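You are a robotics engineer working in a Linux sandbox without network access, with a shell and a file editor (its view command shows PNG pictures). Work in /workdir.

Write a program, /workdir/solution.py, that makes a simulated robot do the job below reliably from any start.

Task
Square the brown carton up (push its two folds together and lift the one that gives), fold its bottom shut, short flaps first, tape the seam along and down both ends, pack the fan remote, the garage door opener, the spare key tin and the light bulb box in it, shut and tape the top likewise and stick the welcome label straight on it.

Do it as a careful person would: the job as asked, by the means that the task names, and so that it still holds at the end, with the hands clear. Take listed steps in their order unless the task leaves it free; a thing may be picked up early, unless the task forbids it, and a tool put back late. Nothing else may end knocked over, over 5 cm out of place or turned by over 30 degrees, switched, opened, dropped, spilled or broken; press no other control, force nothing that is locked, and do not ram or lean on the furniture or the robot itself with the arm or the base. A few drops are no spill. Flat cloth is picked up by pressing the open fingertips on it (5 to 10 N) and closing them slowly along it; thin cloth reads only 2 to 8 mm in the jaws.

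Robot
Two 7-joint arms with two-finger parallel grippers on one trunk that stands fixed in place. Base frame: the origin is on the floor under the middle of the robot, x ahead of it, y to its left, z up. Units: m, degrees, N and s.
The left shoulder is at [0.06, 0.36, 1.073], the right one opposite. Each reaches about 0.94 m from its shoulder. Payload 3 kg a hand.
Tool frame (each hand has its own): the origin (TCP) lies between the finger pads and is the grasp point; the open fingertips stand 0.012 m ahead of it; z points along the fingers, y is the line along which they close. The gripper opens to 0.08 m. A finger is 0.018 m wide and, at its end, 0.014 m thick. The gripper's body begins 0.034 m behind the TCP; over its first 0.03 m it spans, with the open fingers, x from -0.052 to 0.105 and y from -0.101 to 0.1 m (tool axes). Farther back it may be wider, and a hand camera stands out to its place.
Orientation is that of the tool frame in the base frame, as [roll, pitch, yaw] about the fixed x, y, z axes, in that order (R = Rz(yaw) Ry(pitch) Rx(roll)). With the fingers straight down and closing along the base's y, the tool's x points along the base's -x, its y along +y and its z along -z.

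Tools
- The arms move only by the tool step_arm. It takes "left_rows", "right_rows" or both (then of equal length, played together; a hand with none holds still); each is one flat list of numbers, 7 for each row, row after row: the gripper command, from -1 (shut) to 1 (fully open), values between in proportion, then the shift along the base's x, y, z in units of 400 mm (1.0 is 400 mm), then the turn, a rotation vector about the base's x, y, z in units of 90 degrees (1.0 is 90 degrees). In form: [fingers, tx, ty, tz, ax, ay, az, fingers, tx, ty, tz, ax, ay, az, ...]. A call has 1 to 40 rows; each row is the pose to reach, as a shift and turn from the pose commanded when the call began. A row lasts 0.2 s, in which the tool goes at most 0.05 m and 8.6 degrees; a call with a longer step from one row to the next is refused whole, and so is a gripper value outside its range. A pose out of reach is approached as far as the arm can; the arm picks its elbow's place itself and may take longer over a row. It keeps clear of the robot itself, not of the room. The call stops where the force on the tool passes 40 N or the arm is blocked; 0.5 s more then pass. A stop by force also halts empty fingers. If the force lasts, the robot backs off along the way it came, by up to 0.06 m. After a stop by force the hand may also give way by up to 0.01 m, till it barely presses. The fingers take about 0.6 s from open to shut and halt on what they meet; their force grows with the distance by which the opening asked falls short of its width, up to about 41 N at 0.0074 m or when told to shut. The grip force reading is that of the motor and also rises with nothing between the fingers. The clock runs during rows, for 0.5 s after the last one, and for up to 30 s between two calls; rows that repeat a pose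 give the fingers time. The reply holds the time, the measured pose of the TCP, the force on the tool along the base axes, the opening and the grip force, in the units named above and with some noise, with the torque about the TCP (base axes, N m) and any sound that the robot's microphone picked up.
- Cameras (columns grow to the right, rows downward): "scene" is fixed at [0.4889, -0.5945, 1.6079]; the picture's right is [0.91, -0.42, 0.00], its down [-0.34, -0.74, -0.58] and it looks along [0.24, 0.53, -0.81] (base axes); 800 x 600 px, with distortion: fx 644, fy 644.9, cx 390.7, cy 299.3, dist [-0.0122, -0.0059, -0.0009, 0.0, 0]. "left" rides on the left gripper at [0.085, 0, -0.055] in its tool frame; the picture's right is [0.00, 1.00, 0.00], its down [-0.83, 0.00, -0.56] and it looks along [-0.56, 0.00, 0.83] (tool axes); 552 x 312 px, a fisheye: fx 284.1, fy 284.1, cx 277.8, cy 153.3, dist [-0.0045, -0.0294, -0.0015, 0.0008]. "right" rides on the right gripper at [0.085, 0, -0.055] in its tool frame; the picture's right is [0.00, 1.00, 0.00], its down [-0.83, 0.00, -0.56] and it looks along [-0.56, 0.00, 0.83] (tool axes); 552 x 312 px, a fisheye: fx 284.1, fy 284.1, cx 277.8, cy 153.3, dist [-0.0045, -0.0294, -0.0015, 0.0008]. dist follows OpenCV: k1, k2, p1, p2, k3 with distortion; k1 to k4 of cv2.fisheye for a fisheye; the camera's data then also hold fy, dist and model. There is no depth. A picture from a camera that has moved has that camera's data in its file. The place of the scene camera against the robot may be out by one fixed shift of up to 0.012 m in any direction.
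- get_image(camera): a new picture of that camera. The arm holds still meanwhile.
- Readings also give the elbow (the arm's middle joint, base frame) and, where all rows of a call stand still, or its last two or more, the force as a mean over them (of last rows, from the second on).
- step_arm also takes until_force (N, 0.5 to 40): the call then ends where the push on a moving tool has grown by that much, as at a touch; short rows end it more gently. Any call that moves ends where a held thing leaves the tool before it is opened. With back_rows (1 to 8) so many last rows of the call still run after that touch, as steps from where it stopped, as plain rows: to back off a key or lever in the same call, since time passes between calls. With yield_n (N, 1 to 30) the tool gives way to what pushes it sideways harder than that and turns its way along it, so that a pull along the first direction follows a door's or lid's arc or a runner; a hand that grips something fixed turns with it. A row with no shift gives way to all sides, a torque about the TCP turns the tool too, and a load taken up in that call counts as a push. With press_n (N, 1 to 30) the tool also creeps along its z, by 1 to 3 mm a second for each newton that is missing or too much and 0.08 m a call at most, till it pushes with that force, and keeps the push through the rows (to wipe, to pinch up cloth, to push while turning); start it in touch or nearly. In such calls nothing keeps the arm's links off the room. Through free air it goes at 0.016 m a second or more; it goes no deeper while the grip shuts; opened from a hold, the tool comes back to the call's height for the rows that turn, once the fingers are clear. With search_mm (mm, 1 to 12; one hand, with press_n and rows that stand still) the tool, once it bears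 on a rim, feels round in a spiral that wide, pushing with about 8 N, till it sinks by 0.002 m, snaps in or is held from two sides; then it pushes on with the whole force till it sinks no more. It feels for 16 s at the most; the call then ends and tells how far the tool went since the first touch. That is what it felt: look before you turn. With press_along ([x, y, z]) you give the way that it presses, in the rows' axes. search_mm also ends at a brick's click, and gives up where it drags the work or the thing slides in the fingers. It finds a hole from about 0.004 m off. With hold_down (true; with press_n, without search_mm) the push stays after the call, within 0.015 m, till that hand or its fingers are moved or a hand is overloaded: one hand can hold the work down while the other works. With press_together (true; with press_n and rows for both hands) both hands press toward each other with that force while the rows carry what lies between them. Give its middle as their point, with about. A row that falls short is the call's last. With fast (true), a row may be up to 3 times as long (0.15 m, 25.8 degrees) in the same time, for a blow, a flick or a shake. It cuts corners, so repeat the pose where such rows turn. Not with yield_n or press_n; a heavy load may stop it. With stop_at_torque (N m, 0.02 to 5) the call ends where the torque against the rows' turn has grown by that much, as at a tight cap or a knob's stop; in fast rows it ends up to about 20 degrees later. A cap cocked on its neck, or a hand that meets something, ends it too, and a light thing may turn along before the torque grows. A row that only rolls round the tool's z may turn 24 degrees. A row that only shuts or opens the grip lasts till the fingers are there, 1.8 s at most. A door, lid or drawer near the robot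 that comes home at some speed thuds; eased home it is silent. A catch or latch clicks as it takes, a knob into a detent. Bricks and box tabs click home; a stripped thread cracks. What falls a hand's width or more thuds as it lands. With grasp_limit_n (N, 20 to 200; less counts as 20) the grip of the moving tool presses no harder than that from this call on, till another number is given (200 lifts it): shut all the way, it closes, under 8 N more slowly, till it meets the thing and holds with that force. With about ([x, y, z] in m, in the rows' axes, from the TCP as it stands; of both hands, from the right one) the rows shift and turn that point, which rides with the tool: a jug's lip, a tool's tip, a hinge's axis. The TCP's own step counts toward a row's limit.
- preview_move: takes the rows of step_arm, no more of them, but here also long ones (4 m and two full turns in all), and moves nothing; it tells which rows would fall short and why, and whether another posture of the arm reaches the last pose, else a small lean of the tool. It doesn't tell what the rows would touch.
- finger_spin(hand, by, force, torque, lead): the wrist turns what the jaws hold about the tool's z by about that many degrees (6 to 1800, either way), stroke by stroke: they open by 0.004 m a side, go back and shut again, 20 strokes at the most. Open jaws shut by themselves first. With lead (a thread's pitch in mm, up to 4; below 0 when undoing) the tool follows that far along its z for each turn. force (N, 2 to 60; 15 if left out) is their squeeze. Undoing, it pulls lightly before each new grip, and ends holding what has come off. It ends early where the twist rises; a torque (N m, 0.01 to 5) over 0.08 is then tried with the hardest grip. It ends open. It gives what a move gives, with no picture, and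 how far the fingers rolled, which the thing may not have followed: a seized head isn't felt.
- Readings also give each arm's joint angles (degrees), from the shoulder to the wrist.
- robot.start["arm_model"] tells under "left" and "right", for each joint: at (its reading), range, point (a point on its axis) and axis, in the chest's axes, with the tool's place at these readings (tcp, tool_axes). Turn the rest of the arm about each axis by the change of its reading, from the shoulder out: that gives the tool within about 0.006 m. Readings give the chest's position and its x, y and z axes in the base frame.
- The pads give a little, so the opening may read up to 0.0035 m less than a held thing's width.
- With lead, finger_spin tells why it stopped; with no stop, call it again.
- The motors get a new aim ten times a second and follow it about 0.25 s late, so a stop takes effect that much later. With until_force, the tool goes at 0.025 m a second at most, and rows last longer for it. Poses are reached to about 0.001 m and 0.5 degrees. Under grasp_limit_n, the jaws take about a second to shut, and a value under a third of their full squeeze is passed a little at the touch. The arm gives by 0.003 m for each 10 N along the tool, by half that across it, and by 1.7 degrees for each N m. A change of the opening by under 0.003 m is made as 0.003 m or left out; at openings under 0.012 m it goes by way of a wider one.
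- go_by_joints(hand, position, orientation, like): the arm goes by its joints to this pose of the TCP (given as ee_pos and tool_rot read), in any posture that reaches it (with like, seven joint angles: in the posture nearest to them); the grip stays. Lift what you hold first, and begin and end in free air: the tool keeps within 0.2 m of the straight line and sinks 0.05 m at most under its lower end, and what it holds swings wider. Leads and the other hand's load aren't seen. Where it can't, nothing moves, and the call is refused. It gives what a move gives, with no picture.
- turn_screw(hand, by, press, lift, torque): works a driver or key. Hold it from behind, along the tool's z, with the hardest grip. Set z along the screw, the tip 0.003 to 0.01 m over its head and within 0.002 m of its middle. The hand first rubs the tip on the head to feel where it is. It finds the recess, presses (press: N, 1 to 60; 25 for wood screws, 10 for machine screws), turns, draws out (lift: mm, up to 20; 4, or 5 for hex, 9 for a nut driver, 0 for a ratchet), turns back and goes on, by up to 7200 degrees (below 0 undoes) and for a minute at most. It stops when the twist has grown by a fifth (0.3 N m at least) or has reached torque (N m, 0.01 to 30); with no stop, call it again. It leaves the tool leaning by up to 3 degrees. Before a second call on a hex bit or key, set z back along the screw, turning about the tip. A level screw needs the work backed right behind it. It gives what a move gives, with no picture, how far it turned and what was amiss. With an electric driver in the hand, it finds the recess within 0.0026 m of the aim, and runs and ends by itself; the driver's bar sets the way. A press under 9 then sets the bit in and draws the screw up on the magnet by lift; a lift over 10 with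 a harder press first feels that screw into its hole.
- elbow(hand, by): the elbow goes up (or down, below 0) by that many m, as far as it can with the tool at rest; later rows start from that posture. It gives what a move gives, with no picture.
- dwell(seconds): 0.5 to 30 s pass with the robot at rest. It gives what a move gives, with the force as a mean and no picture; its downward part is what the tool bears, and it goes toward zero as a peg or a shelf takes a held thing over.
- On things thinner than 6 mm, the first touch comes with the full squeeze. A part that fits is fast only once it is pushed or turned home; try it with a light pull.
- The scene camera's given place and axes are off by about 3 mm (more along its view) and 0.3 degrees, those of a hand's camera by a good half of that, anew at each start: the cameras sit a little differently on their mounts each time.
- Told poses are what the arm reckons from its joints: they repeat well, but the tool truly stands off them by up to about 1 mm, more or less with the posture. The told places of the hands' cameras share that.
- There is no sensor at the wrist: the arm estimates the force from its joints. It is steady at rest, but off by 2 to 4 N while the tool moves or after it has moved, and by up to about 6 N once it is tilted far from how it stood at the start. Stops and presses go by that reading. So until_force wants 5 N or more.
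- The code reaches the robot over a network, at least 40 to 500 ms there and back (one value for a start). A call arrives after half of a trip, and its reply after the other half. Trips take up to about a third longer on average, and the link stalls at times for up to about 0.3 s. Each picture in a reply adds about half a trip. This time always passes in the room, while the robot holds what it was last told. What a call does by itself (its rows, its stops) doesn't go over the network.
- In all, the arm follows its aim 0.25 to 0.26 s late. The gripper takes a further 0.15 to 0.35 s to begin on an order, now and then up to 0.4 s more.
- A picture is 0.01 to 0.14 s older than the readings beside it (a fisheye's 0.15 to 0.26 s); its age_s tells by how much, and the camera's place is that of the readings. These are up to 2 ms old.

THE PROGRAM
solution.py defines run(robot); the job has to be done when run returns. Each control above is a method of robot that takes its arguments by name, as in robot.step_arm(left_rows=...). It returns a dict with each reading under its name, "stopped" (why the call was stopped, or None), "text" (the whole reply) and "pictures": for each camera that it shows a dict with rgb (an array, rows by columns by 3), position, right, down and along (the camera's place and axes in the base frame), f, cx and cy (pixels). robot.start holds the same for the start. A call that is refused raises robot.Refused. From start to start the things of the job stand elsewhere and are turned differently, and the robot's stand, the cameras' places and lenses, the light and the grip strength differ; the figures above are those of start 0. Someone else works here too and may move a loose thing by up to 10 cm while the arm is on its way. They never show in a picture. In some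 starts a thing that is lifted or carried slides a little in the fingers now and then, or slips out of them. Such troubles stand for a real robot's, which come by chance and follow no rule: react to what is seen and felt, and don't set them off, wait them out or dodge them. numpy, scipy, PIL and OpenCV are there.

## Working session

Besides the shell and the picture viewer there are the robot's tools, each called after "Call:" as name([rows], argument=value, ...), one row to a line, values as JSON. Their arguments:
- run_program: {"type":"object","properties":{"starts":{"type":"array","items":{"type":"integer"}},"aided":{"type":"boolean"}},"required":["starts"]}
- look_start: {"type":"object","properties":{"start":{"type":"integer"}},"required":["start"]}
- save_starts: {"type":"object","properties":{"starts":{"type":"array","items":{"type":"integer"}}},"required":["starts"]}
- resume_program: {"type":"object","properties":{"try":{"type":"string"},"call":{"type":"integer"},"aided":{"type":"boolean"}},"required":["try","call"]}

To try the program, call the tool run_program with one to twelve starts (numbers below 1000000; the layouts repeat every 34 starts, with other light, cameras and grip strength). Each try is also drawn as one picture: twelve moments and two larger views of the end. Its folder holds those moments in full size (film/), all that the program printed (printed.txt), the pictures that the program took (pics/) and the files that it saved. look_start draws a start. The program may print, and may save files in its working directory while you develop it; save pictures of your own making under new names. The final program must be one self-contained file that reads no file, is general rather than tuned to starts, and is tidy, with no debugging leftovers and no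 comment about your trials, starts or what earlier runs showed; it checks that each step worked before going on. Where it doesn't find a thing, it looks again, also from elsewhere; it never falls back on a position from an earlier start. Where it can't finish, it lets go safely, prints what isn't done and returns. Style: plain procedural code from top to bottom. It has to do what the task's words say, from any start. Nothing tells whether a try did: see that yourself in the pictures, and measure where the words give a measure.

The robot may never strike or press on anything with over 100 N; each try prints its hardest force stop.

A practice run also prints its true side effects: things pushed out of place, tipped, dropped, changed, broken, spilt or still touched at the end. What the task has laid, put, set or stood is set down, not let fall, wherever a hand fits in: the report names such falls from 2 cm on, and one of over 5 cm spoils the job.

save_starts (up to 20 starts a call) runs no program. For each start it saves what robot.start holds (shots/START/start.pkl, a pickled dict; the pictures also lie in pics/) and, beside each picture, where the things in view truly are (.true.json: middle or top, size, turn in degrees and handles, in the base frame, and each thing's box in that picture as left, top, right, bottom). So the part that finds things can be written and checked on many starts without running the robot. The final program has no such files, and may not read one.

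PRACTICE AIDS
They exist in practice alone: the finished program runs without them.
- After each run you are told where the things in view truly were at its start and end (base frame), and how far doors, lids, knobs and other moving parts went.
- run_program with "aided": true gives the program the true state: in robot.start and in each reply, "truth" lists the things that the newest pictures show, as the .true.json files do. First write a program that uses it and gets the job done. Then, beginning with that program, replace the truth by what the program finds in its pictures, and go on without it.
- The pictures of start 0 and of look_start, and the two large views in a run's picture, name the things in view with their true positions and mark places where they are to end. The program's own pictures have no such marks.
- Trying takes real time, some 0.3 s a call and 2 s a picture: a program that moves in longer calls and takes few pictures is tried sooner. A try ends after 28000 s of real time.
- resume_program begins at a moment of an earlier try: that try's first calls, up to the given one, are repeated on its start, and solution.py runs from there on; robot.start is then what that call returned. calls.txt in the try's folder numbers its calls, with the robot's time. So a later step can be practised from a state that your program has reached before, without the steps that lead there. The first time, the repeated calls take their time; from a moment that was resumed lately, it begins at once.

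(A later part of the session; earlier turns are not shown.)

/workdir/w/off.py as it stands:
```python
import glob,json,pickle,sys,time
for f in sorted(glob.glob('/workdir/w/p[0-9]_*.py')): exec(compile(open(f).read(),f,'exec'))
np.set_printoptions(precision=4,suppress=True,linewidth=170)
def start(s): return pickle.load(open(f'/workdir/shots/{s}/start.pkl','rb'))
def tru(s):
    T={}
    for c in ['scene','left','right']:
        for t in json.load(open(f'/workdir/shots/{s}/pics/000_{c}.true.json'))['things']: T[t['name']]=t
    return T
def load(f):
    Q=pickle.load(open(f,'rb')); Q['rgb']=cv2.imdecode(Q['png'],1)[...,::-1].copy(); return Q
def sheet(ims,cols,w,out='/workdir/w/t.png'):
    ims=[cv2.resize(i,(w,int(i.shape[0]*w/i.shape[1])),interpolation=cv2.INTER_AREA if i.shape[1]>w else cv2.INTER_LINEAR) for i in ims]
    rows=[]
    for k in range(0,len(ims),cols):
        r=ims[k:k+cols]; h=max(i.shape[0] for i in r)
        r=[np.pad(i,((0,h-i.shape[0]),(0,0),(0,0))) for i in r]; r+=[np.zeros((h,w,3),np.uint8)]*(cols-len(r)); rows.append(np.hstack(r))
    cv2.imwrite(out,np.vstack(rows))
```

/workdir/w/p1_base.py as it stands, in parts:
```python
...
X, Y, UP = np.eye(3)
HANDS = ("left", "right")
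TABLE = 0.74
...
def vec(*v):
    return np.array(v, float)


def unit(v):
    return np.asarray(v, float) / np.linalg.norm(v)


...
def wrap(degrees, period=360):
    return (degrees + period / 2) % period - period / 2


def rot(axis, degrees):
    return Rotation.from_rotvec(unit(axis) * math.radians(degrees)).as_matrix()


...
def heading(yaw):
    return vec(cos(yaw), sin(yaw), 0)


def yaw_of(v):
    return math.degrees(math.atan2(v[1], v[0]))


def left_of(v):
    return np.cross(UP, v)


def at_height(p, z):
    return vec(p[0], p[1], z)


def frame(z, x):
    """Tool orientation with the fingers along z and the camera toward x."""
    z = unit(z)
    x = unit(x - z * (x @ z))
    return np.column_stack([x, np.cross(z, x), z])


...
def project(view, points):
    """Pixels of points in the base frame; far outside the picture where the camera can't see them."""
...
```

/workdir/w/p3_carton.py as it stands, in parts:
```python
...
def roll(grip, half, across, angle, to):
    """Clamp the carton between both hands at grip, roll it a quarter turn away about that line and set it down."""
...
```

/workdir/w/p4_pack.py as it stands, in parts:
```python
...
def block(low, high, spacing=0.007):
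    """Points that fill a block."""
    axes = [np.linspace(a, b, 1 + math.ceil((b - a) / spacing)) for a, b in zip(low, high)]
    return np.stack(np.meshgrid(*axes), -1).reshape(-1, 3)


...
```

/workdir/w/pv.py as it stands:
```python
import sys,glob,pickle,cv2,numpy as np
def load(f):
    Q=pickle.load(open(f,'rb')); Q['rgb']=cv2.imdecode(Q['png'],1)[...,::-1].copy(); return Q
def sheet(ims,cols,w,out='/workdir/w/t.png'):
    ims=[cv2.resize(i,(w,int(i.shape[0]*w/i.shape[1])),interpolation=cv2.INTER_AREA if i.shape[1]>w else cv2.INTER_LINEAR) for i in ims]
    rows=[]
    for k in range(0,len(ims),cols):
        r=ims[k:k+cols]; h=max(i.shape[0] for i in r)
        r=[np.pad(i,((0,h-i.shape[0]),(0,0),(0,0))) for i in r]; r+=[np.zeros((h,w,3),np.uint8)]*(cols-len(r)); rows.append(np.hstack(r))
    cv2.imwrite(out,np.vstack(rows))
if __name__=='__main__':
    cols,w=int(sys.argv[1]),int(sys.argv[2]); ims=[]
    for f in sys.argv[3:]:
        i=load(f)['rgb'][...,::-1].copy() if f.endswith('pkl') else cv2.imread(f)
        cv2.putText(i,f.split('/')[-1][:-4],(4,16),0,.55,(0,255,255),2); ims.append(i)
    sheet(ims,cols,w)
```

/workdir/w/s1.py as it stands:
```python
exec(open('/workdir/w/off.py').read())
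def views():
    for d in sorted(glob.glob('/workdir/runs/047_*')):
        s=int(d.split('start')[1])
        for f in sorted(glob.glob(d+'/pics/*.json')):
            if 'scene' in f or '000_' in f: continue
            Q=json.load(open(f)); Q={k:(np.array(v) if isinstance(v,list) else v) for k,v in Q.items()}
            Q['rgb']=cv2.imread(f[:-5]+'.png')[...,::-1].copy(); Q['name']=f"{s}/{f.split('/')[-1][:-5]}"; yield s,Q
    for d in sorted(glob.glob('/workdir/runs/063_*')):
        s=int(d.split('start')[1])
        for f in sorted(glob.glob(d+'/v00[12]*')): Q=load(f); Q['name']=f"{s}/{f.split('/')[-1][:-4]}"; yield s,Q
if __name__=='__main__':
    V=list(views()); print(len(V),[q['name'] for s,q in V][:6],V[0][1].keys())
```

View /workdir/w/t.png

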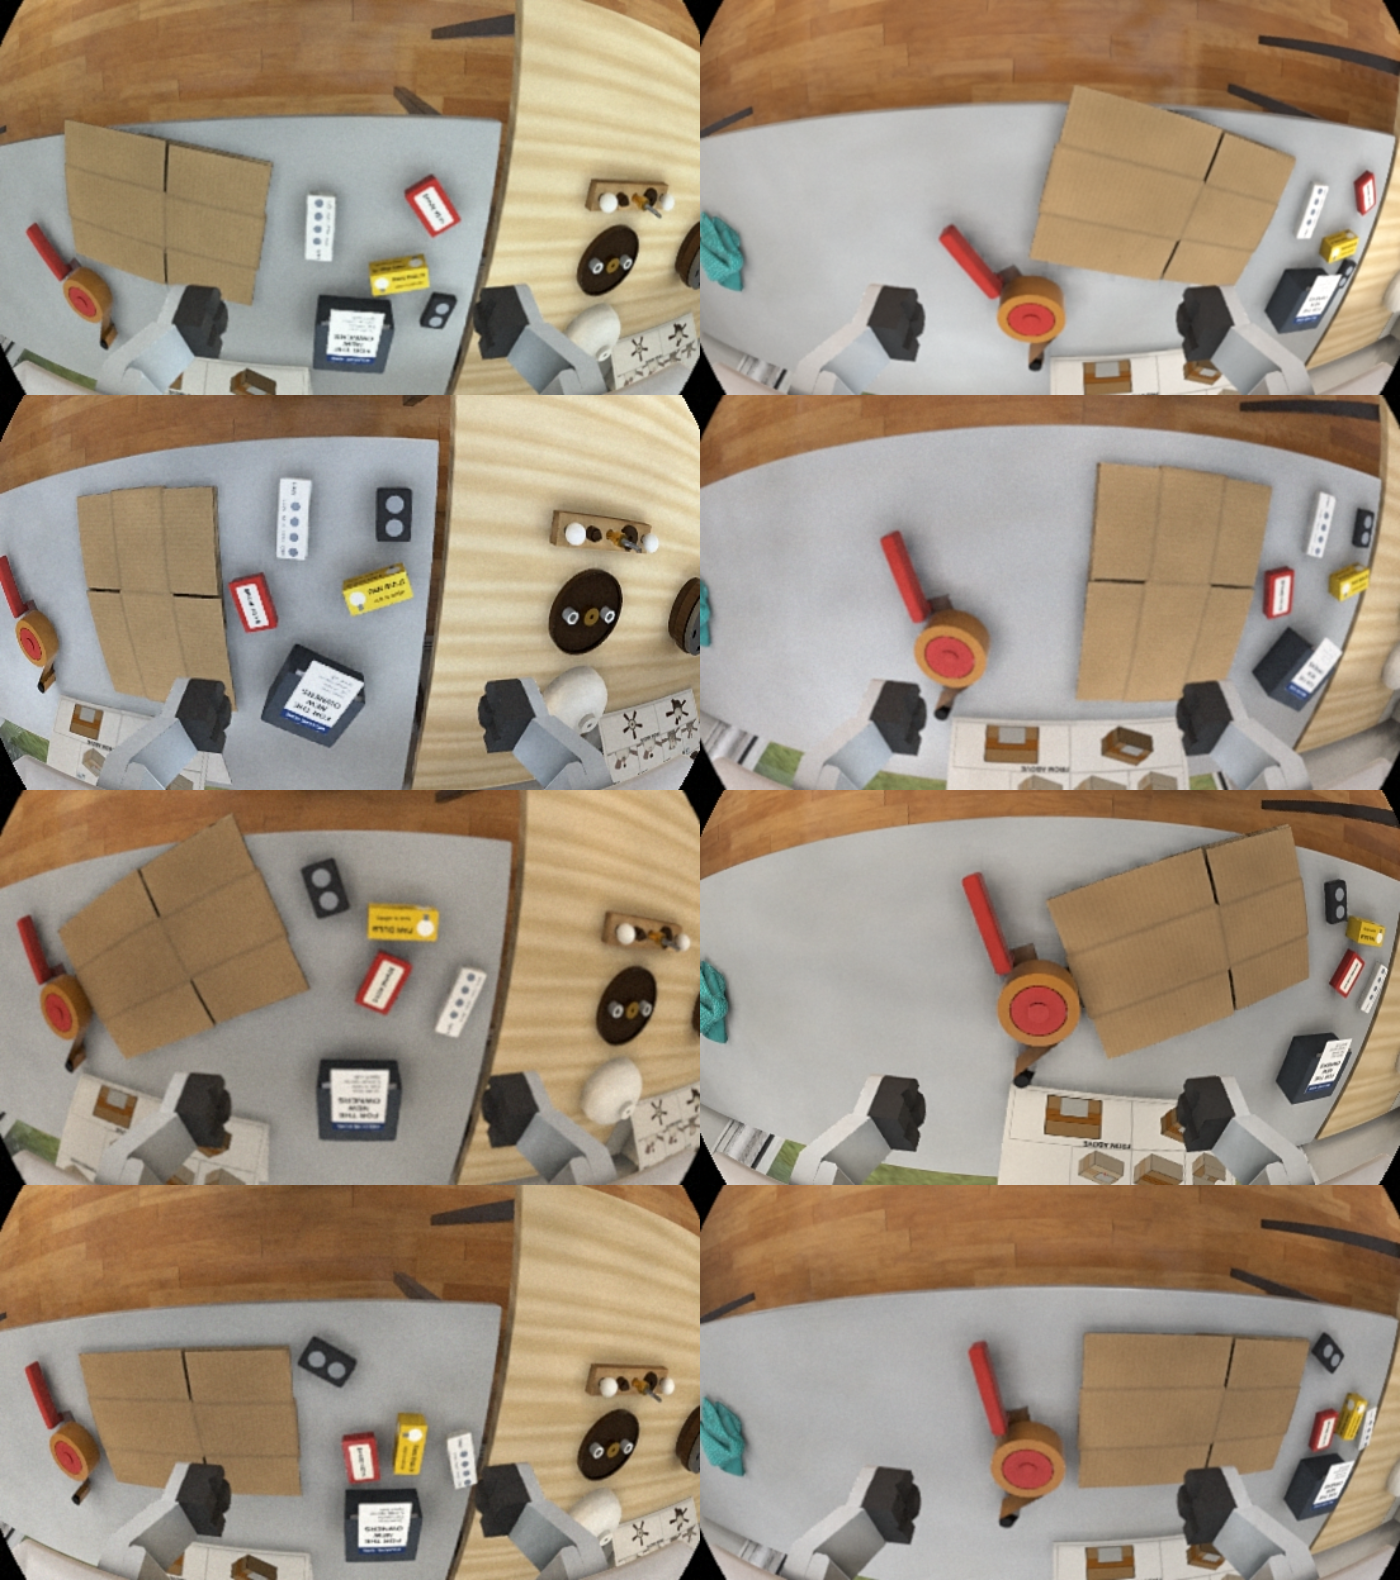

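```bash
cd /workdir/runs; python ../w/pv.py 3 520 063_start30/v009* 063_start30/v010* 063_start30/v007* 063_start30/v011* 063_start30/v012* 063_start30/v013* 063_start30/v014* 063_start30/v015* 063_start30/v017* 063_start30/v020* 063_start30/v021* 063_start30/v022* 063_start30/v025* 063_start30/v026* 063_start30/v024*
```

```text
(no output)
```

View /workdir/w/t.png

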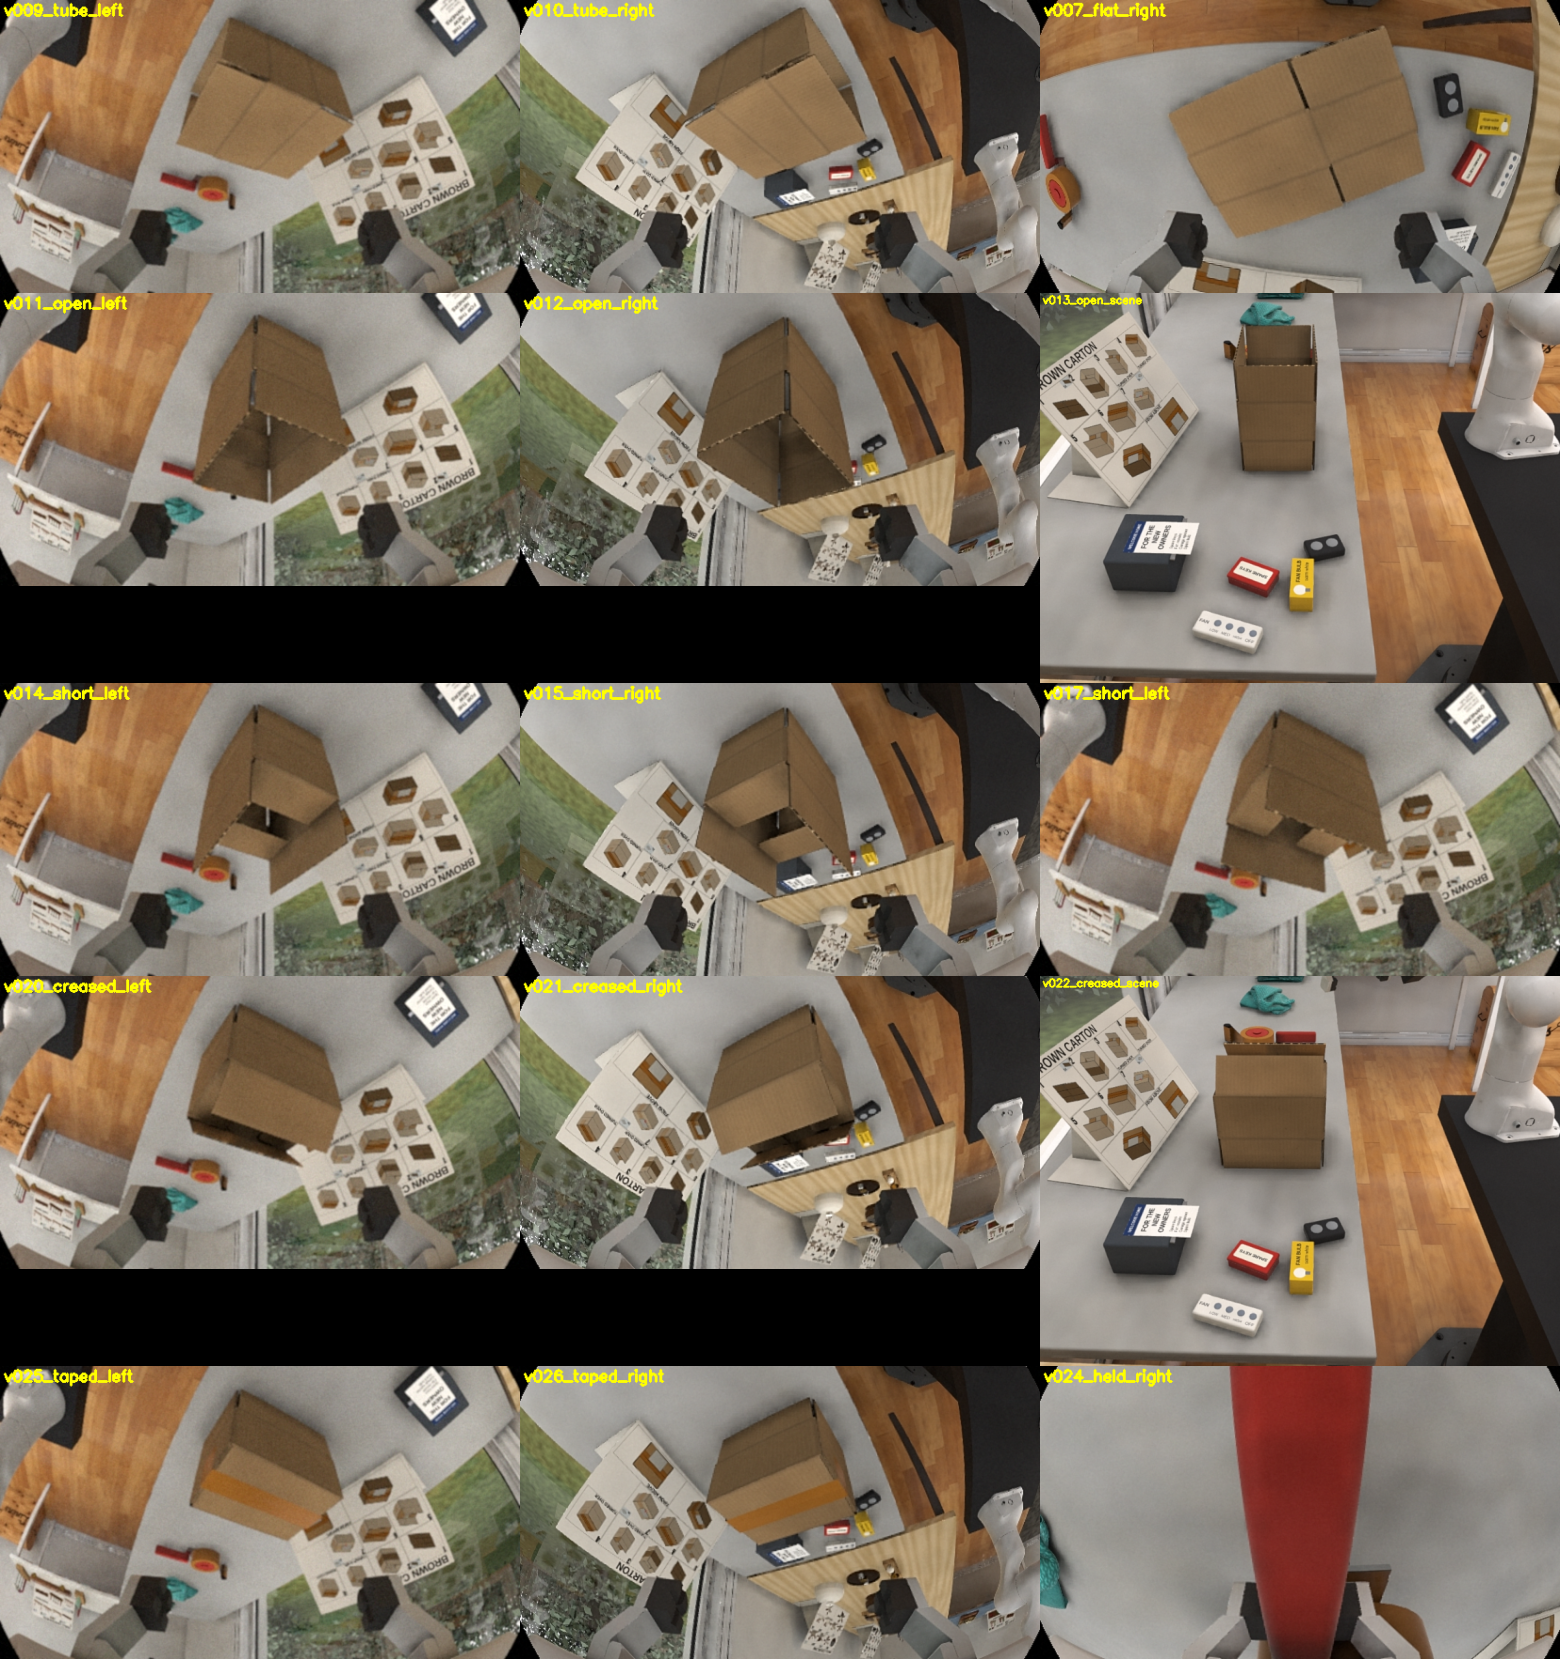

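```bash
cd /workdir; cat > w/s2.py <<'E'
exec(open('/workdir/w/s1.py').read().split("if __name__")[0])
def sample(img,view,P):
    px=project(view,P).astype(np.float32).reshape(-1,1,2)
    return cv2.remap(img,px[...,0],px[...,1],cv2.INTER_LINEAR,borderValue=0).reshape(-1,3), (px[:,0,0]>5)&(px[:,0,0]<547)&(px[:,0,1]>3)&(px[:,0,1]<220)
def rect(c,yaw,a,b,z,n=12):
    e=heading(yaw); return np.array([at_height(c,z)+e*u+left_of(e)*v for u in np.linspace(*a,n) for v in np.linspace(*b,n)])
out={}
for s,Q in views():
    T=tru(s); img=Q['rgb'].astype(np.float32)
    P=block((.53,-.8,TABLE),(.82,.25,TABLE+.001),.01); c,ok=sample(img,Q,P); c=c[ok]+1
    f=np.log(c); sat=f.max(1)-f.min(1); g=c[(sat<.25)&(c.mean(1)>70)]; grey=np.median(g,0)
    out.setdefault('grey',[]).append(grey)
    def add(k,P,q=50):
        c,ok=sample(img,Q,P)
        if ok.mean()>.9:
            c=(c[ok]+3)/grey; f=np.column_stack([np.log(c.max(1)),np.log(c[:,0]/c[:,1]),np.log(c[:,1]/c[:,2])]); out.setdefault(k,[]).append(np.percentile(f,q,axis=0))
    f=np.log((g+3)/grey); 
    for q in (3,97): out.setdefault('table%d'%q,[]).append(np.percentile(np.column_stack([f.max(1),f[:,0]-f[:,1],f[:,1]-f[:,2]]),q,axis=0))
    g=lambda n:(vec(*T[n]['centre']),T[n]['yaw'])
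    if 'brown carton' in T: add('card',rect(*g('brown carton'),(-.08,.2),(-.1,.1),.752))
    add('floor',rect(vec(.3,-.2,0),0,(-.05,.05),(-.2,.2),.74))
    if 'fan remote' in T: add('remote',rect(*g('fan remote'),(-.045,.045),(-.015,.015),.76),60)
    if 'garage door opener' in T: add('opener',rect(*g('garage door opener'),(-.03,.03),(-.018,.018),.76),30); add('button',rect(*g('garage door opener'),(.013,.018),(-.003,.003),.76))
    if 'spare key tin' in T: add('tin',rect(*g('spare key tin'),(-.03,.03),(.02,.021),.764)); add('tinlabel',rect(*g('spare key tin'),(-.02,.02),(-.008,.008),.764),70)
    if 'light bulb box' in T: add('bulb',rect(*g('light bulb box'),(-.035,.035),(-.014,.014),.778))
    if 'welcome label' in T: add('label',rect(*g('welcome label'),(-.03,.03),(-.05,.03),.815),75);add('band',rect(*g('welcome label'),(-.03,.03),(.045,.05),.815)); add('feeder',rect(*g('welcome label'),(.045,.052),(-.02,.06),.815))
    if 'red tape gun' in T: add('handle',rect(*g('red tape gun'),(-.14,-.04),(-.022,-.013),.78)); add('hub',rect(*g('red tape gun'),(.025,.05),(0,.02),.795)); add('roll',rect(*g('red tape gun'),(.03,.045),(.052,.057),.795))
    add('side',rect(vec(.55,.45,0),0,(-.03,.03),(-.03,.03),.74))
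for k,v in out.items(): print(f'{k:9s}',len(v),*[np.round(np.percentile(v,q,axis=0),2) for q in (2,50,98)])
E
python w/s2.py
```

```text
grey      83 [92.68 92.18 91.66] [145.93 146.3  145.31] [184.74 191.07 196.6 ]
table3    83 [-0.56 -0.03 -0.04] [-0.4  -0.02 -0.02] [-0.17 -0.01 -0.01]
table97   83 [0.1  0.02 0.03] [0.39 0.05 0.05] [0.52 0.13 0.19]
card      22 [-0.14  0.18  0.3 ] [-0.06  0.21  0.31] [0.02 0.22 0.32]
opener    42 [-1.29 -0.06 -0.1 ] [-1.14 -0.03 -0.06] [-0.84 -0.02 -0.04]
button    45 [-0.22 -0.04 -0.07] [-0.03 -0.03 -0.05] [ 0.12 -0.01 -0.03]
tin       68 [-0.29  0.18 -0.05] [0.04 1.01 0.06] [0.23 1.31 0.1 ]
tinlabel  67 [0.26 0.01 0.02] [0.4  0.02 0.05] [0.49 0.08 0.06]
bulb      47 [0.22 0.09 0.82] [0.34 0.18 1.24] [0.44 0.19 1.36]
label     46 [ 0.33 -0.   -0.  ] [0.46 0.   0.01] [0.55 0.05 0.06]
band      47 [-0.42 -0.22 -0.4 ] [-0.08 -0.13 -0.26] [ 0.19 -0.05 -0.12]
feeder    50 [-0.87 -0.1  -0.12] [-0.71 -0.08 -0.11] [-0.44 -0.07 -0.1 ]
side      12 [-0.08  0.1   0.22] [0.07 0.13 0.25] [0.3  0.21 0.35]
remote    54 [ 0.23 -0.01 -0.  ] [0.38 0.01 0.01] [0.44 0.04 0.06]
handle    7 [-0.02  0.5   0.02] [0.05 1.11 0.11] [0.08 1.13 0.13]
hub       8 [0.03 0.88 0.01] [0.08 1.07 0.08] [0.12 1.18 0.13]
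roll      8 [-0.02  0.37  0.36] [0.04 0.41 0.7 ] [0.09 0.81 0.8 ]
```

```bash
cd /workdir; cat > w/s3.py <<'E'
exec(open('/workdir/w/s1.py').read().split("if __name__")[0])
import matplotlib; matplotlib.use('Agg')
E
python -c "import matplotlib" ; python - <<'E'
exec(open('/workdir/w/s1.py').read().split("if __name__")[0])
import glob
def grey_of(Q):
    img=Q['rgb'].astype(np.float32)
    px=project(Q,block((.53,-.8,TABLE),(.82,.25,TABLE+.001),.01)).astype(np.float32).reshape(-1,1,2)
    c=cv2.remap(img,px[...,0],px[...,1],cv2.INTER_LINEAR).reshape(-1,3)+1
    f=np.log(c); return np.median(c[(np.ptp(f,axis=1)<.25)&(c.mean(1)>70)],0)
def show(f,pts):
    Q=load(glob.glob(f)[0]); g=grey_of(Q); im=cv2.blur(Q['rgb'].astype(np.float32),(5,5))
    for n,(x,y) in pts.items():
        c=(im[int(y*552/520),int(x*552/520)]+3)/(g+3); print(f'{n:12s}',np.round([np.log(c.max()),np.log(c[0]/c[1]),np.log(c[1]/c[2])],2))
show('runs/063_start30/v011*',dict(floor=(100,110),floor2=(120,160),wallL=(230,90),wallR=(290,90),inside=(250,160),inside2=(290,160),board=(440,130),grass=(480,110)))
show('runs/063_start30/v026*',dict(tape=(270,115),top=(260,95),wall=(255,50),wall2=(315,55),side=(330,185),floor=(390,70)))
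show('runs/063_start30/v025*',dict(tape=(255,120),top=(260,98),wall=(280,60),wall2=(215,70)))
show('runs/063_start30/v007*',dict(floor=(200,25),floor2=(330,12),card=(220,120)))
E
```

```text
floor        [0.17 0.28 0.45]
floor2       [-0.23  0.35  0.37]
wallL        [-0.3   0.25  0.35]
wallR        [-0.45  0.22  0.33]
inside       [-0.71  0.21  0.32]
inside2      [-0.58  0.19  0.29]
board        [-0.14  0.12  0.18]
grass        [-0.22 -0.15  0.4 ]
tape         [-0.08  0.2   0.32]
top          [-0.42  0.21  0.33]
wall         [-0.67  0.2   0.32]
wall2        [-0.24  0.    0.01]
side         [-0.13  0.11  0.21]
floor        [-0.34  0.4   0.5 ]
tape         [-0.15  0.28  0.41]
top          [-0.15  0.21  0.31]
wall         [-0.48  0.23  0.37]
wall2        [-0.38  0.25  0.34]
floor        [-0.19  0.4   0.43]
floor2       [-0.68  0.38  0.57]
card         [-0.13  0.22  0.33]Traceback (most recent call last):
  File "<string>", line 1, in <module>
    import matplotlib
ModuleNotFoundError: No module named 'matplotlib'
```

```bash
cd /workdir; cat > w/p2_vision.py <<'E'
# ---------------------------------------------------------------- colours

# Ranges of log brightness, log red/green and log green/blue, all relative to the table's grey.
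TINTS = {
    "table": ((-0.55, 0.2), (-0.07, 0.08), (-0.08, 0.11)),
    "card": ((-1.4, 0.3), (0.155, 0.275), (0.24, 0.43)),
    "tape": ((-1.0, 0.4), (0.29, 0.62), (0.48, 1.1)),
    "red": ((-1.2, 0.5), (0.6, 3.0), (-0.35, 0.35)),
    "yellow": ((-0.8, 0.8), (0.03, 0.33), (0.62, 3.0)),
    "white": ((0.2, 1.5), (-0.1, 0.12), (-0.1, 0.14)),
    "black": ((-4.0, -0.62), (-0.35, 0.14), (-0.45, 0.14)),
    "blue": ((-1.2, 0.3), (-1.2, -0.15), (-1.2, -0.3)),
}


def grid(*axes):
    return np.stack(np.meshgrid(*axes, indexing="ij"), -1)


def read(view, image, points):
    """An image's values where a view shows these points (rows by columns of them); NaN where it doesn't."""
    pixels = project(view, points).astype(np.float32)
    return cv2.remap(image, pixels[..., 0], pixels[..., 1], cv2.INTER_LINEAR, borderValue=(np.nan,) * 3)


def develop(view):
    """Add to a picture its colours relative to the table, and how well each pixel has each tint."""
    rgb = cv2.GaussianBlur(view["rgb"].astype(np.float32), (0, 0), 0.7) + 3
    if view["model"] == "fisheye":
        row, column = (np.indices(rgb.shape[:2]) - vec(view["cy"], view["cx"])[:, None, None]) / view["f"]
        fingers = (row > 0.22 + np.maximum(0, abs(column) - 0.48) * 0.7) & (abs(column) > 0.27 + np.maximum(0, row - 0.45))
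        rgb[fingers | (np.hypot(row, column) > 0.97)] = np.nan
    table = np.log(read(view, rgb, grid(np.arange(0.5, 0.85, 0.008), np.arange(-0.9, 0.25, 0.008), [TABLE])[:, :, 0]))
    table = table[(np.ptp(table, axis=-1) < 0.22) & (table.max(-1) > math.log(60))]
    view["colour"] = rgb / np.exp(np.median(table, 0)).astype(np.float32)
    r, g, b = np.log(view["colour"]).transpose(2, 0, 1)
    for name, ranges in TINTS.items():
        view[name] = np.min([np.clip(np.minimum(value - low, high - value) / soft + 0.5, 0, 1) for value, (low, high), soft
                             in zip((np.maximum(np.maximum(r, g), b), r - g, g - b), ranges, (0.12, 0.04, 0.05))], 0)
    return view


def tinted(view, tints):
    return np.max([view[tint] for tint in tints.split()], 0)


# ---------------------------------------------------------------- matching shapes

def match(view, height, patches, near, radius, cell):
    """Where a pattern of tinted patches best lies at a height: its score, middle and direction.

    A patch is its tints, its weight, and a test that tells which points (along, across) belong to it.
    """
    span = np.arange(-0.24, 0.2401, cell)
    kernel = grid(span, span, [0])[:, :, 0]
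    extent = max(np.linalg.norm(kernel[test(kernel[..., 0], kernel[..., 1])], axis=-1).max() for _, _, test in patches)
    half = math.ceil(extent / cell)
    span = np.arange(-half, half + 1) * cell
    kernel = grid(span, span, [0])[:, :, 0]
    span = np.arange(-radius - half * cell, radius + half * cell, cell)
    places = grid(near[0] + span, near[1] + span, [height])[:, :, 0]
    maps = [np.nan_to_num(read(view, tinted(view, tints), places)) for tints, _, _ in patches]
    best = (-1.0, None, None)
    for along in map(heading, range(0, 360, 6)):
        masks = [test(kernel @ along, kernel @ left_of(along)).astype(np.float32) for _, _, test in patches]
        score = sum(cv2.matchTemplate(tint, mask * weight / mask.sum(), cv2.TM_CCORR)
                    for tint, mask, (_, weight, _) in zip(maps, masks, patches))
        i, j = np.unravel_index(score.argmax(), score.shape)
        if score[i, j] > best[0]:
            best = score[i, j], at_height(places[i + half, j + half], 0), along
    return best


def oblong(length, breadth, along=0.0, across=0.0):
    return lambda u, v: (abs(u - along) < length / 2) & (abs(v - across) < breadth / 2)


def border(length, breadth, gap, thickness):
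    inner, outer = (oblong(length + 2 * d, breadth + 2 * d) for d in (gap, gap + thickness))
    return lambda u, v: outer(u, v) & ~inner(u, v)


def fit_outline(view, tints, shape, guess, reaches=(8, 4, 3)):
    """Adjust a shape's parameters till its outline follows the edge of the tints in a view.

    shape gives the corners of its convex parts; reaches are the ranges, in pixels, of the searches for the edge.
    Returns the parameters and the share of the outline that lies on an edge.
    """
    tint, values = tinted(view, tints), vec(*guess)
    ahead = unit(np.vstack(shape(*values)).mean(0) - view["position"])
    axes = frame(ahead, view["right"]) / (view["f"], view["f"], 1)

    def flatten(parameters):
        d = (np.vstack(shape(*parameters)) - view["position"]) @ np.linalg.inv(axes).T
        return d[:, :2] / d[:, 2:]

    for reach in reaches:
        corners = flatten(values)
        starts = np.cumsum([0] + [len(part) for part in shape(*values)])
        hulls = [a + cv2.convexHull(corners[a:b].astype(np.float32), returnPoints=False)[:, 0] for a, b in zip(starts, starts[1:])]
        blends, normals = [], []
        for hull in hulls:
            for i, j in zip(hull, np.roll(hull, -1)):
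                side = corners[j] - corners[i]
                count = round(np.linalg.norm(side) / 3)
                for share in (np.arange(count) + 0.5) / count:
                    normal = unit(side)[::-1] * (1, -1)
                    outside = corners[i] + side * share + normal * 2
                    if all(cv2.pointPolygonTest(corners[h].astype(np.float32), outside.tolist(), False) < 0 for h in hulls):
                        blends.append(np.eye(len(corners))[[i, j]].T @ (1 - share, share))
                        normals.append(normal)
        blends, normals = np.array(blends), np.array(normals)
        offsets = np.arange(-reach - 3, reach + 3.1, 0.5)
        lines = (blends @ corners)[:, None] + normals[:, None] * offsets[:, None]
        rays = view["position"] + lines @ axes.T[:2] + ahead
        profile = read(view, tint, rays)
        steps = np.nan_to_num(cv2.filter2D(profile, -1, np.float32([[1] * 6 + [0] + [-1] * 6]) / 6))[:, 6:-6]
        nearest = (steps * (1 - 0.3 * abs(offsets[6:-6]) / reach)).argmax(1)
        rows = np.arange(len(steps))
        window = nearest[:, None] + np.arange(2, 11)
        slope = (np.gradient(read(view, view["colour"], rays), axis=1) ** 2).sum(-1)[rows[:, None], window] ** 2 + 1e-12
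        edge = (slope * offsets[window]).sum(1) / slope.sum(1)
        found = (steps[rows, nearest] > 0.45) & np.isfinite(edge)
        if found.sum() < 12:
            return values, 0.0
        aim = (normals * (blends @ corners)).sum(1) + edge

        def misses(parameters):
            return ((normals * (blends @ flatten(parameters))).sum(1) - aim)[found]

        values = least_squares(misses, values, loss="cauchy", f_scale=reach / 5, x_scale="jac").x
    return values, (abs(misses(values)) < 1.6).sum() / max(np.isfinite(profile).all(1).sum(), 0.6 * len(profile))


def placed(x, y, yaw, *parts):
    return [vec(x, y, 0) + np.reshape(part, (-1, 3)) @ rot(UP, yaw).T for part in parts]


def cuboid(length, breadth, low, high, along=0.0, across=0.0):
    return grid((along - length / 2, along + length / 2), (across - breadth / 2, across + breadth / 2), (low, high))


def disc(radius, height, along, across):
    return [vec(along, across, height) + heading(yaw) * radius for yaw in range(0, 360, 15)]
E
cat > w/s3.py <<'E'
exec(open('/workdir/w/s1.py').read().split("if __name__")[0])
def allviews():
    yield from views()
    for s in range(34):
        for c in HANDS:
            Q=dict(start(s)['pictures'][c]); Q['name']=f'{s}/start_{c}'; yield s,Q
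COL=dict(table=(90,90,90),card=(60,120,170),tape=(0,150,255),red=(0,0,255),yellow=(0,255,255),white=(255,255,255),black=(120,0,120),blue=(255,0,0))
def classes(Q):
    o=np.zeros(Q['rgb'].shape,np.float32)
    for k,c in COL.items(): o+=np.nan_to_num(Q[k])[...,None]*c
    o[np.isnan(Q['card'])]=(0,80,0); return o.clip(0,255).astype(np.uint8)
E
python - <<'E'
exec(open('/workdir/w/s3.py').read())
V=[q for s,q in allviews()]
sel=[V[i] for i in (75,76,79,4,5,8,84,85)]+[load(glob.glob(f)[0]) for f in ('runs/063_start30/v014*','runs/063_start30/v026*')]
ims=[]
for q in sel: develop(q); ims+=[q['rgb'][...,::-1],classes(q)]
sheet(ims,4,400)
E
```

```text
(no output)
```

View /workdir/w/t.png

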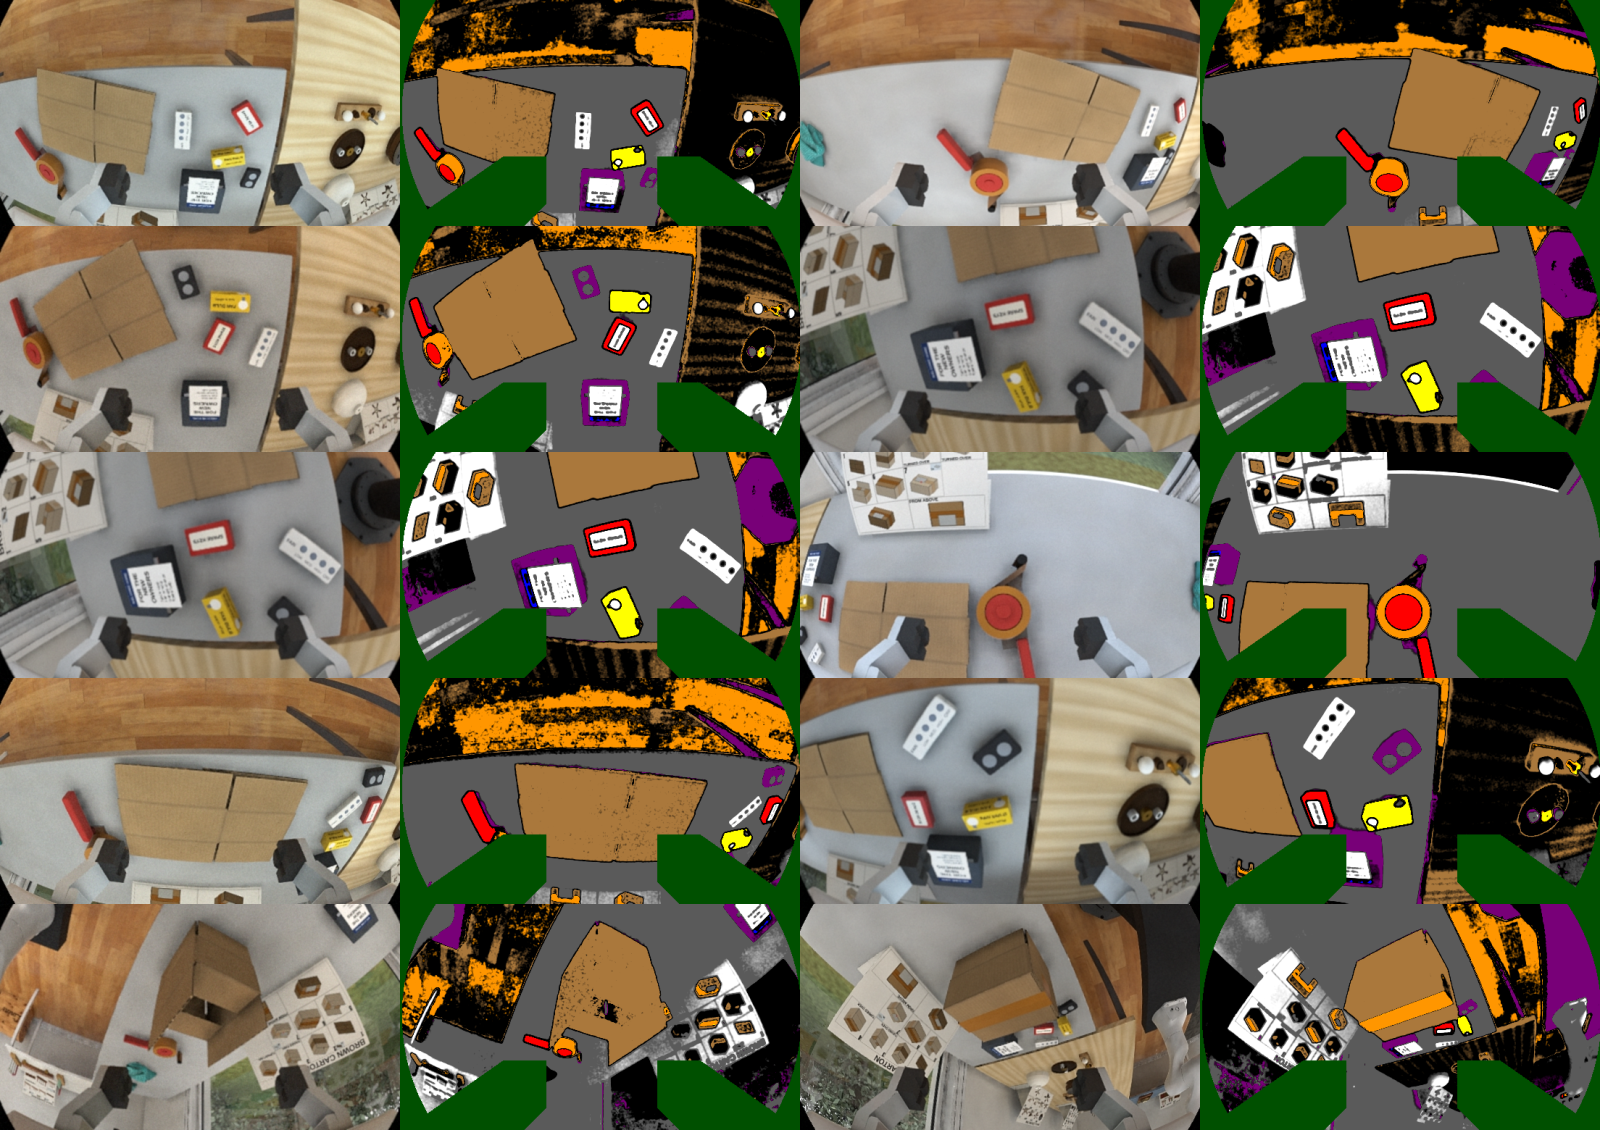

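```bash
cd /workdir; sed -i 's/"blue": ((-1.2, 0.3), (-1.2, -0.15), (-1.2, -0.3))/"blue": ((-1.2, 0.3), (-1.2, -0.12), (-1.2, -0.24))/' w/p2_vision.py
cat >> w/p2_vision.py <<'E'


# ---------------------------------------------------------------- things on the table

FLAT, GUN, LABEL = "flat carton", "tape gun", "welcome label"
TIN, OPENER, REMOTE, BULB = "spare key tin", "garage door opener", "fan remote", "light bulb box"
SIZES = {TIN: vec(0.080, 0.050, 0.024), OPENER: vec(0.070, 0.045, 0.020),
         REMOTE: vec(0.105, 0.040, 0.020), BULB: vec(0.085, 0.038, 0.038)}
LABEL_HEIGHT, LABEL_LENGTH, LABEL_BREADTH = 0.815, 0.114, 0.076


def looks(height, patches, tints, *parts, cell=0.003):
    return SimpleNamespace(height=height, patches=patches, tints=tints, parts=parts, cell=cell)


def item_looks(name, tints, *patches, foot=0.0):
    length, breadth, height = SIZES[name]
    around = (tints.split()[0], -1.0, border(length, breadth, 0.005, 0.012))
    return looks(TABLE + height, [*patches, around], tints, cuboid(length, breadth, TABLE + foot, TABLE + height))


LOOKS = {
    TIN: item_looks(TIN, "red white", ("red", 0.6, border(0.066, 0.036, 0, 0.007)), ("white", 0.5, oblong(0.06, 0.03))),
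    OPENER: item_looks(OPENER, "black", ("black", 0.7, border(0.056, 0.031, 0, 0.007)), ("table", 0.5, oblong(0.046, 0.012))),
    REMOTE: item_looks(REMOTE, "white", ("white", 1.2, oblong(0.105, 0.04)), foot=0.01),
    BULB: item_looks(BULB, "yellow", ("yellow", 1.1, oblong(0.085, 0.038))),
    LABEL: looks(LABEL_HEIGHT, [("white", 0.7, oblong(0.094, 0.076, -0.01)), ("blue", 0.4, oblong(0.016, 0.07, 0.048)),
                                ("white", -1.0, border(0.114, 0.076, 0.003, 0.012))],
                 "white", cuboid(0.094, LABEL_BREADTH, LABEL_HEIGHT, LABEL_HEIGHT, -0.01)),
    GUN: looks(0.785, [("red", 0.5, oblong(0.13, 0.02, -0.087, -0.0175)), ("red", 0.5, oblong(0.05, 0.05, 0.038, 0.0095))],
               "red", cuboid(0.132, 0.021, 0.754, 0.784, -0.087, -0.0175), disc(0.036, 0.796, 0.038, 0.0095)),
    FLAT: looks(0.75, [("card", 1.0, oblong(0.38, 0.26)), ("card", -1.0, border(0.38, 0.26, 0.005, 0.02))],
                "card", cuboid(0.385, 0.265, 0.742, 0.752), cell=0.006),
}
E
sed -i 's/span = np.arange(-0.24, 0.2401, cell)/span = np.arange(-0.27, 0.27, cell)/' w/p2_vision.py
cat > w/s4.py <<'E'
exec(open('/workdir/w/s3.py').read())
def truth_of(T,name):
    if name==FLAT:
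        if 'brown carton' not in T: return None
        v=T['brown carton']; e=heading(v['yaw']); return at_height(v['centre'],0)+e*.08,e
    v=T.get({GUN:'red tape gun'}.get(name,name))
    return v and (at_height(v['centre'],0),heading(v['yaw']+90*(name==LABEL)))
def visible(Q,name,t):
    L=LOOKS[name]; P=np.vstack(placed(*t[0][:2],yaw_of(t[1]),*L.parts)); return np.isfinite(read(Q,Q['card'],P[None])).mean()
def evaluate(names,V,radius=.3,verbose=True):
    R={}
    for s,Q in V:
        T=tru(s)
        for name in names:
            t=truth_of(T,name)
            if not t: continue
            vis=visible(Q,name,t); L=LOOKS[name]
            sc,c,a=match(Q,L.height,L.patches,vec(.65,.05 if name not in (GUN,FLAT) else -.35,0),radius,L.cell)
            v,q=fit_outline(Q,L.tints,lambda x,y,w:placed(x,y,w,*L.parts),(*c[:2],yaw_of(a)))
            d=vec(*v[:2],0)-t[0]; per=360 if name in (GUN,LABEL) else 180
            R.setdefault(name,[]).append((Q['name'],vis,sc,q,d@t[1]*1e3,d@left_of(t[1])*1e3,wrap(v[2]-yaw_of(t[1]),per),np.linalg.norm(Q['position']-at_height(t[0],.76)),np.linalg.norm(c-t[0])*1e3))
    for name,r in R.items():
        A=np.array([x[1:] for x in r]); good=np.hypot(A[:,3],A[:,4])<12; full=A[:,0]==1
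        print(name,'n',len(A),'full',full.sum(),'good',good.sum(),'full&bad',(full&~good).sum())
        G=A[good&full]
        print('   score',np.percentile(G[:,1],[0,5,50]).round(2),'q',np.percentile(G[:,2],[0,5,50]).round(2),'mean',G[:,3:6].mean(0).round(2),'sd',G[:,3:6].std(0).round(2),'max',abs(G[:,3:6]).max(0).round(1))
        B=A[~good]
        if len(B): print('   wrong: score',np.sort(B[:,1])[-5:].round(2),'q',np.sort(B[:,2])[-5:].round(2),'prod',np.sort(B[:,1]*B[:,2])[-4:].round(2),'| good prod',np.sort(G[:,1]*G[:,2])[:4].round(2))
        if verbose:
            for x in r:
                if x[1]==1 and (np.hypot(x[4],x[5])>5 or abs(x[6])>3): print('     ',x[0],np.round(x[1:],2))
    return R
E
cat > /tmp/a.py <<'E'
exec(open('/workdir/w/s4.py').read())
V=[(s,develop(q)) for s,q in list(allviews())[::3]]
t=time.time(); evaluate(list(LOOKS),V); print(time.time()-t)
E
python /tmp/a.py
```

```text
Traceback (most recent call last):
  File "/tmp/a.py", line 3, in <module>
    t=time.time(); evaluate(list(LOOKS),V); print(time.time()-t)
                   ~~~~~~~~^^^^^^^^^^^^^^^
  File "<string>", line 19, in evaluate
  File "/workdir/w/p2_vision.py", line 116, in fit_outline
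    profile = read(view, tint, rays)
  File "/workdir/w/p2_vision.py", line 23, in read
    return cv2.remap(image, pixels[..., 0], pixels[..., 1], cv2.INTER_LINEAR, borderValue=(np.nan,) * 3)
           ~~~~~~~~~^^^^^^^^^^^^^^^^^^^^^^^^^^^^^^^^^^^^^^^^^^^^^^^^^^^^^^^^^^^^^^^^^^^^^^^^^^^^^^^^^^^^
cv2.error: OpenCV(4.12.0) /io/opencv/modules/imgproc/src/imgwarp.cpp:1713: error: (-215:Assertion failed) dst.cols < SHRT_MAX && dst.rows < SHRT_MAX && src.cols < SHRT_MAX && src.rows < SHRT_MAX in function 'remap'
```

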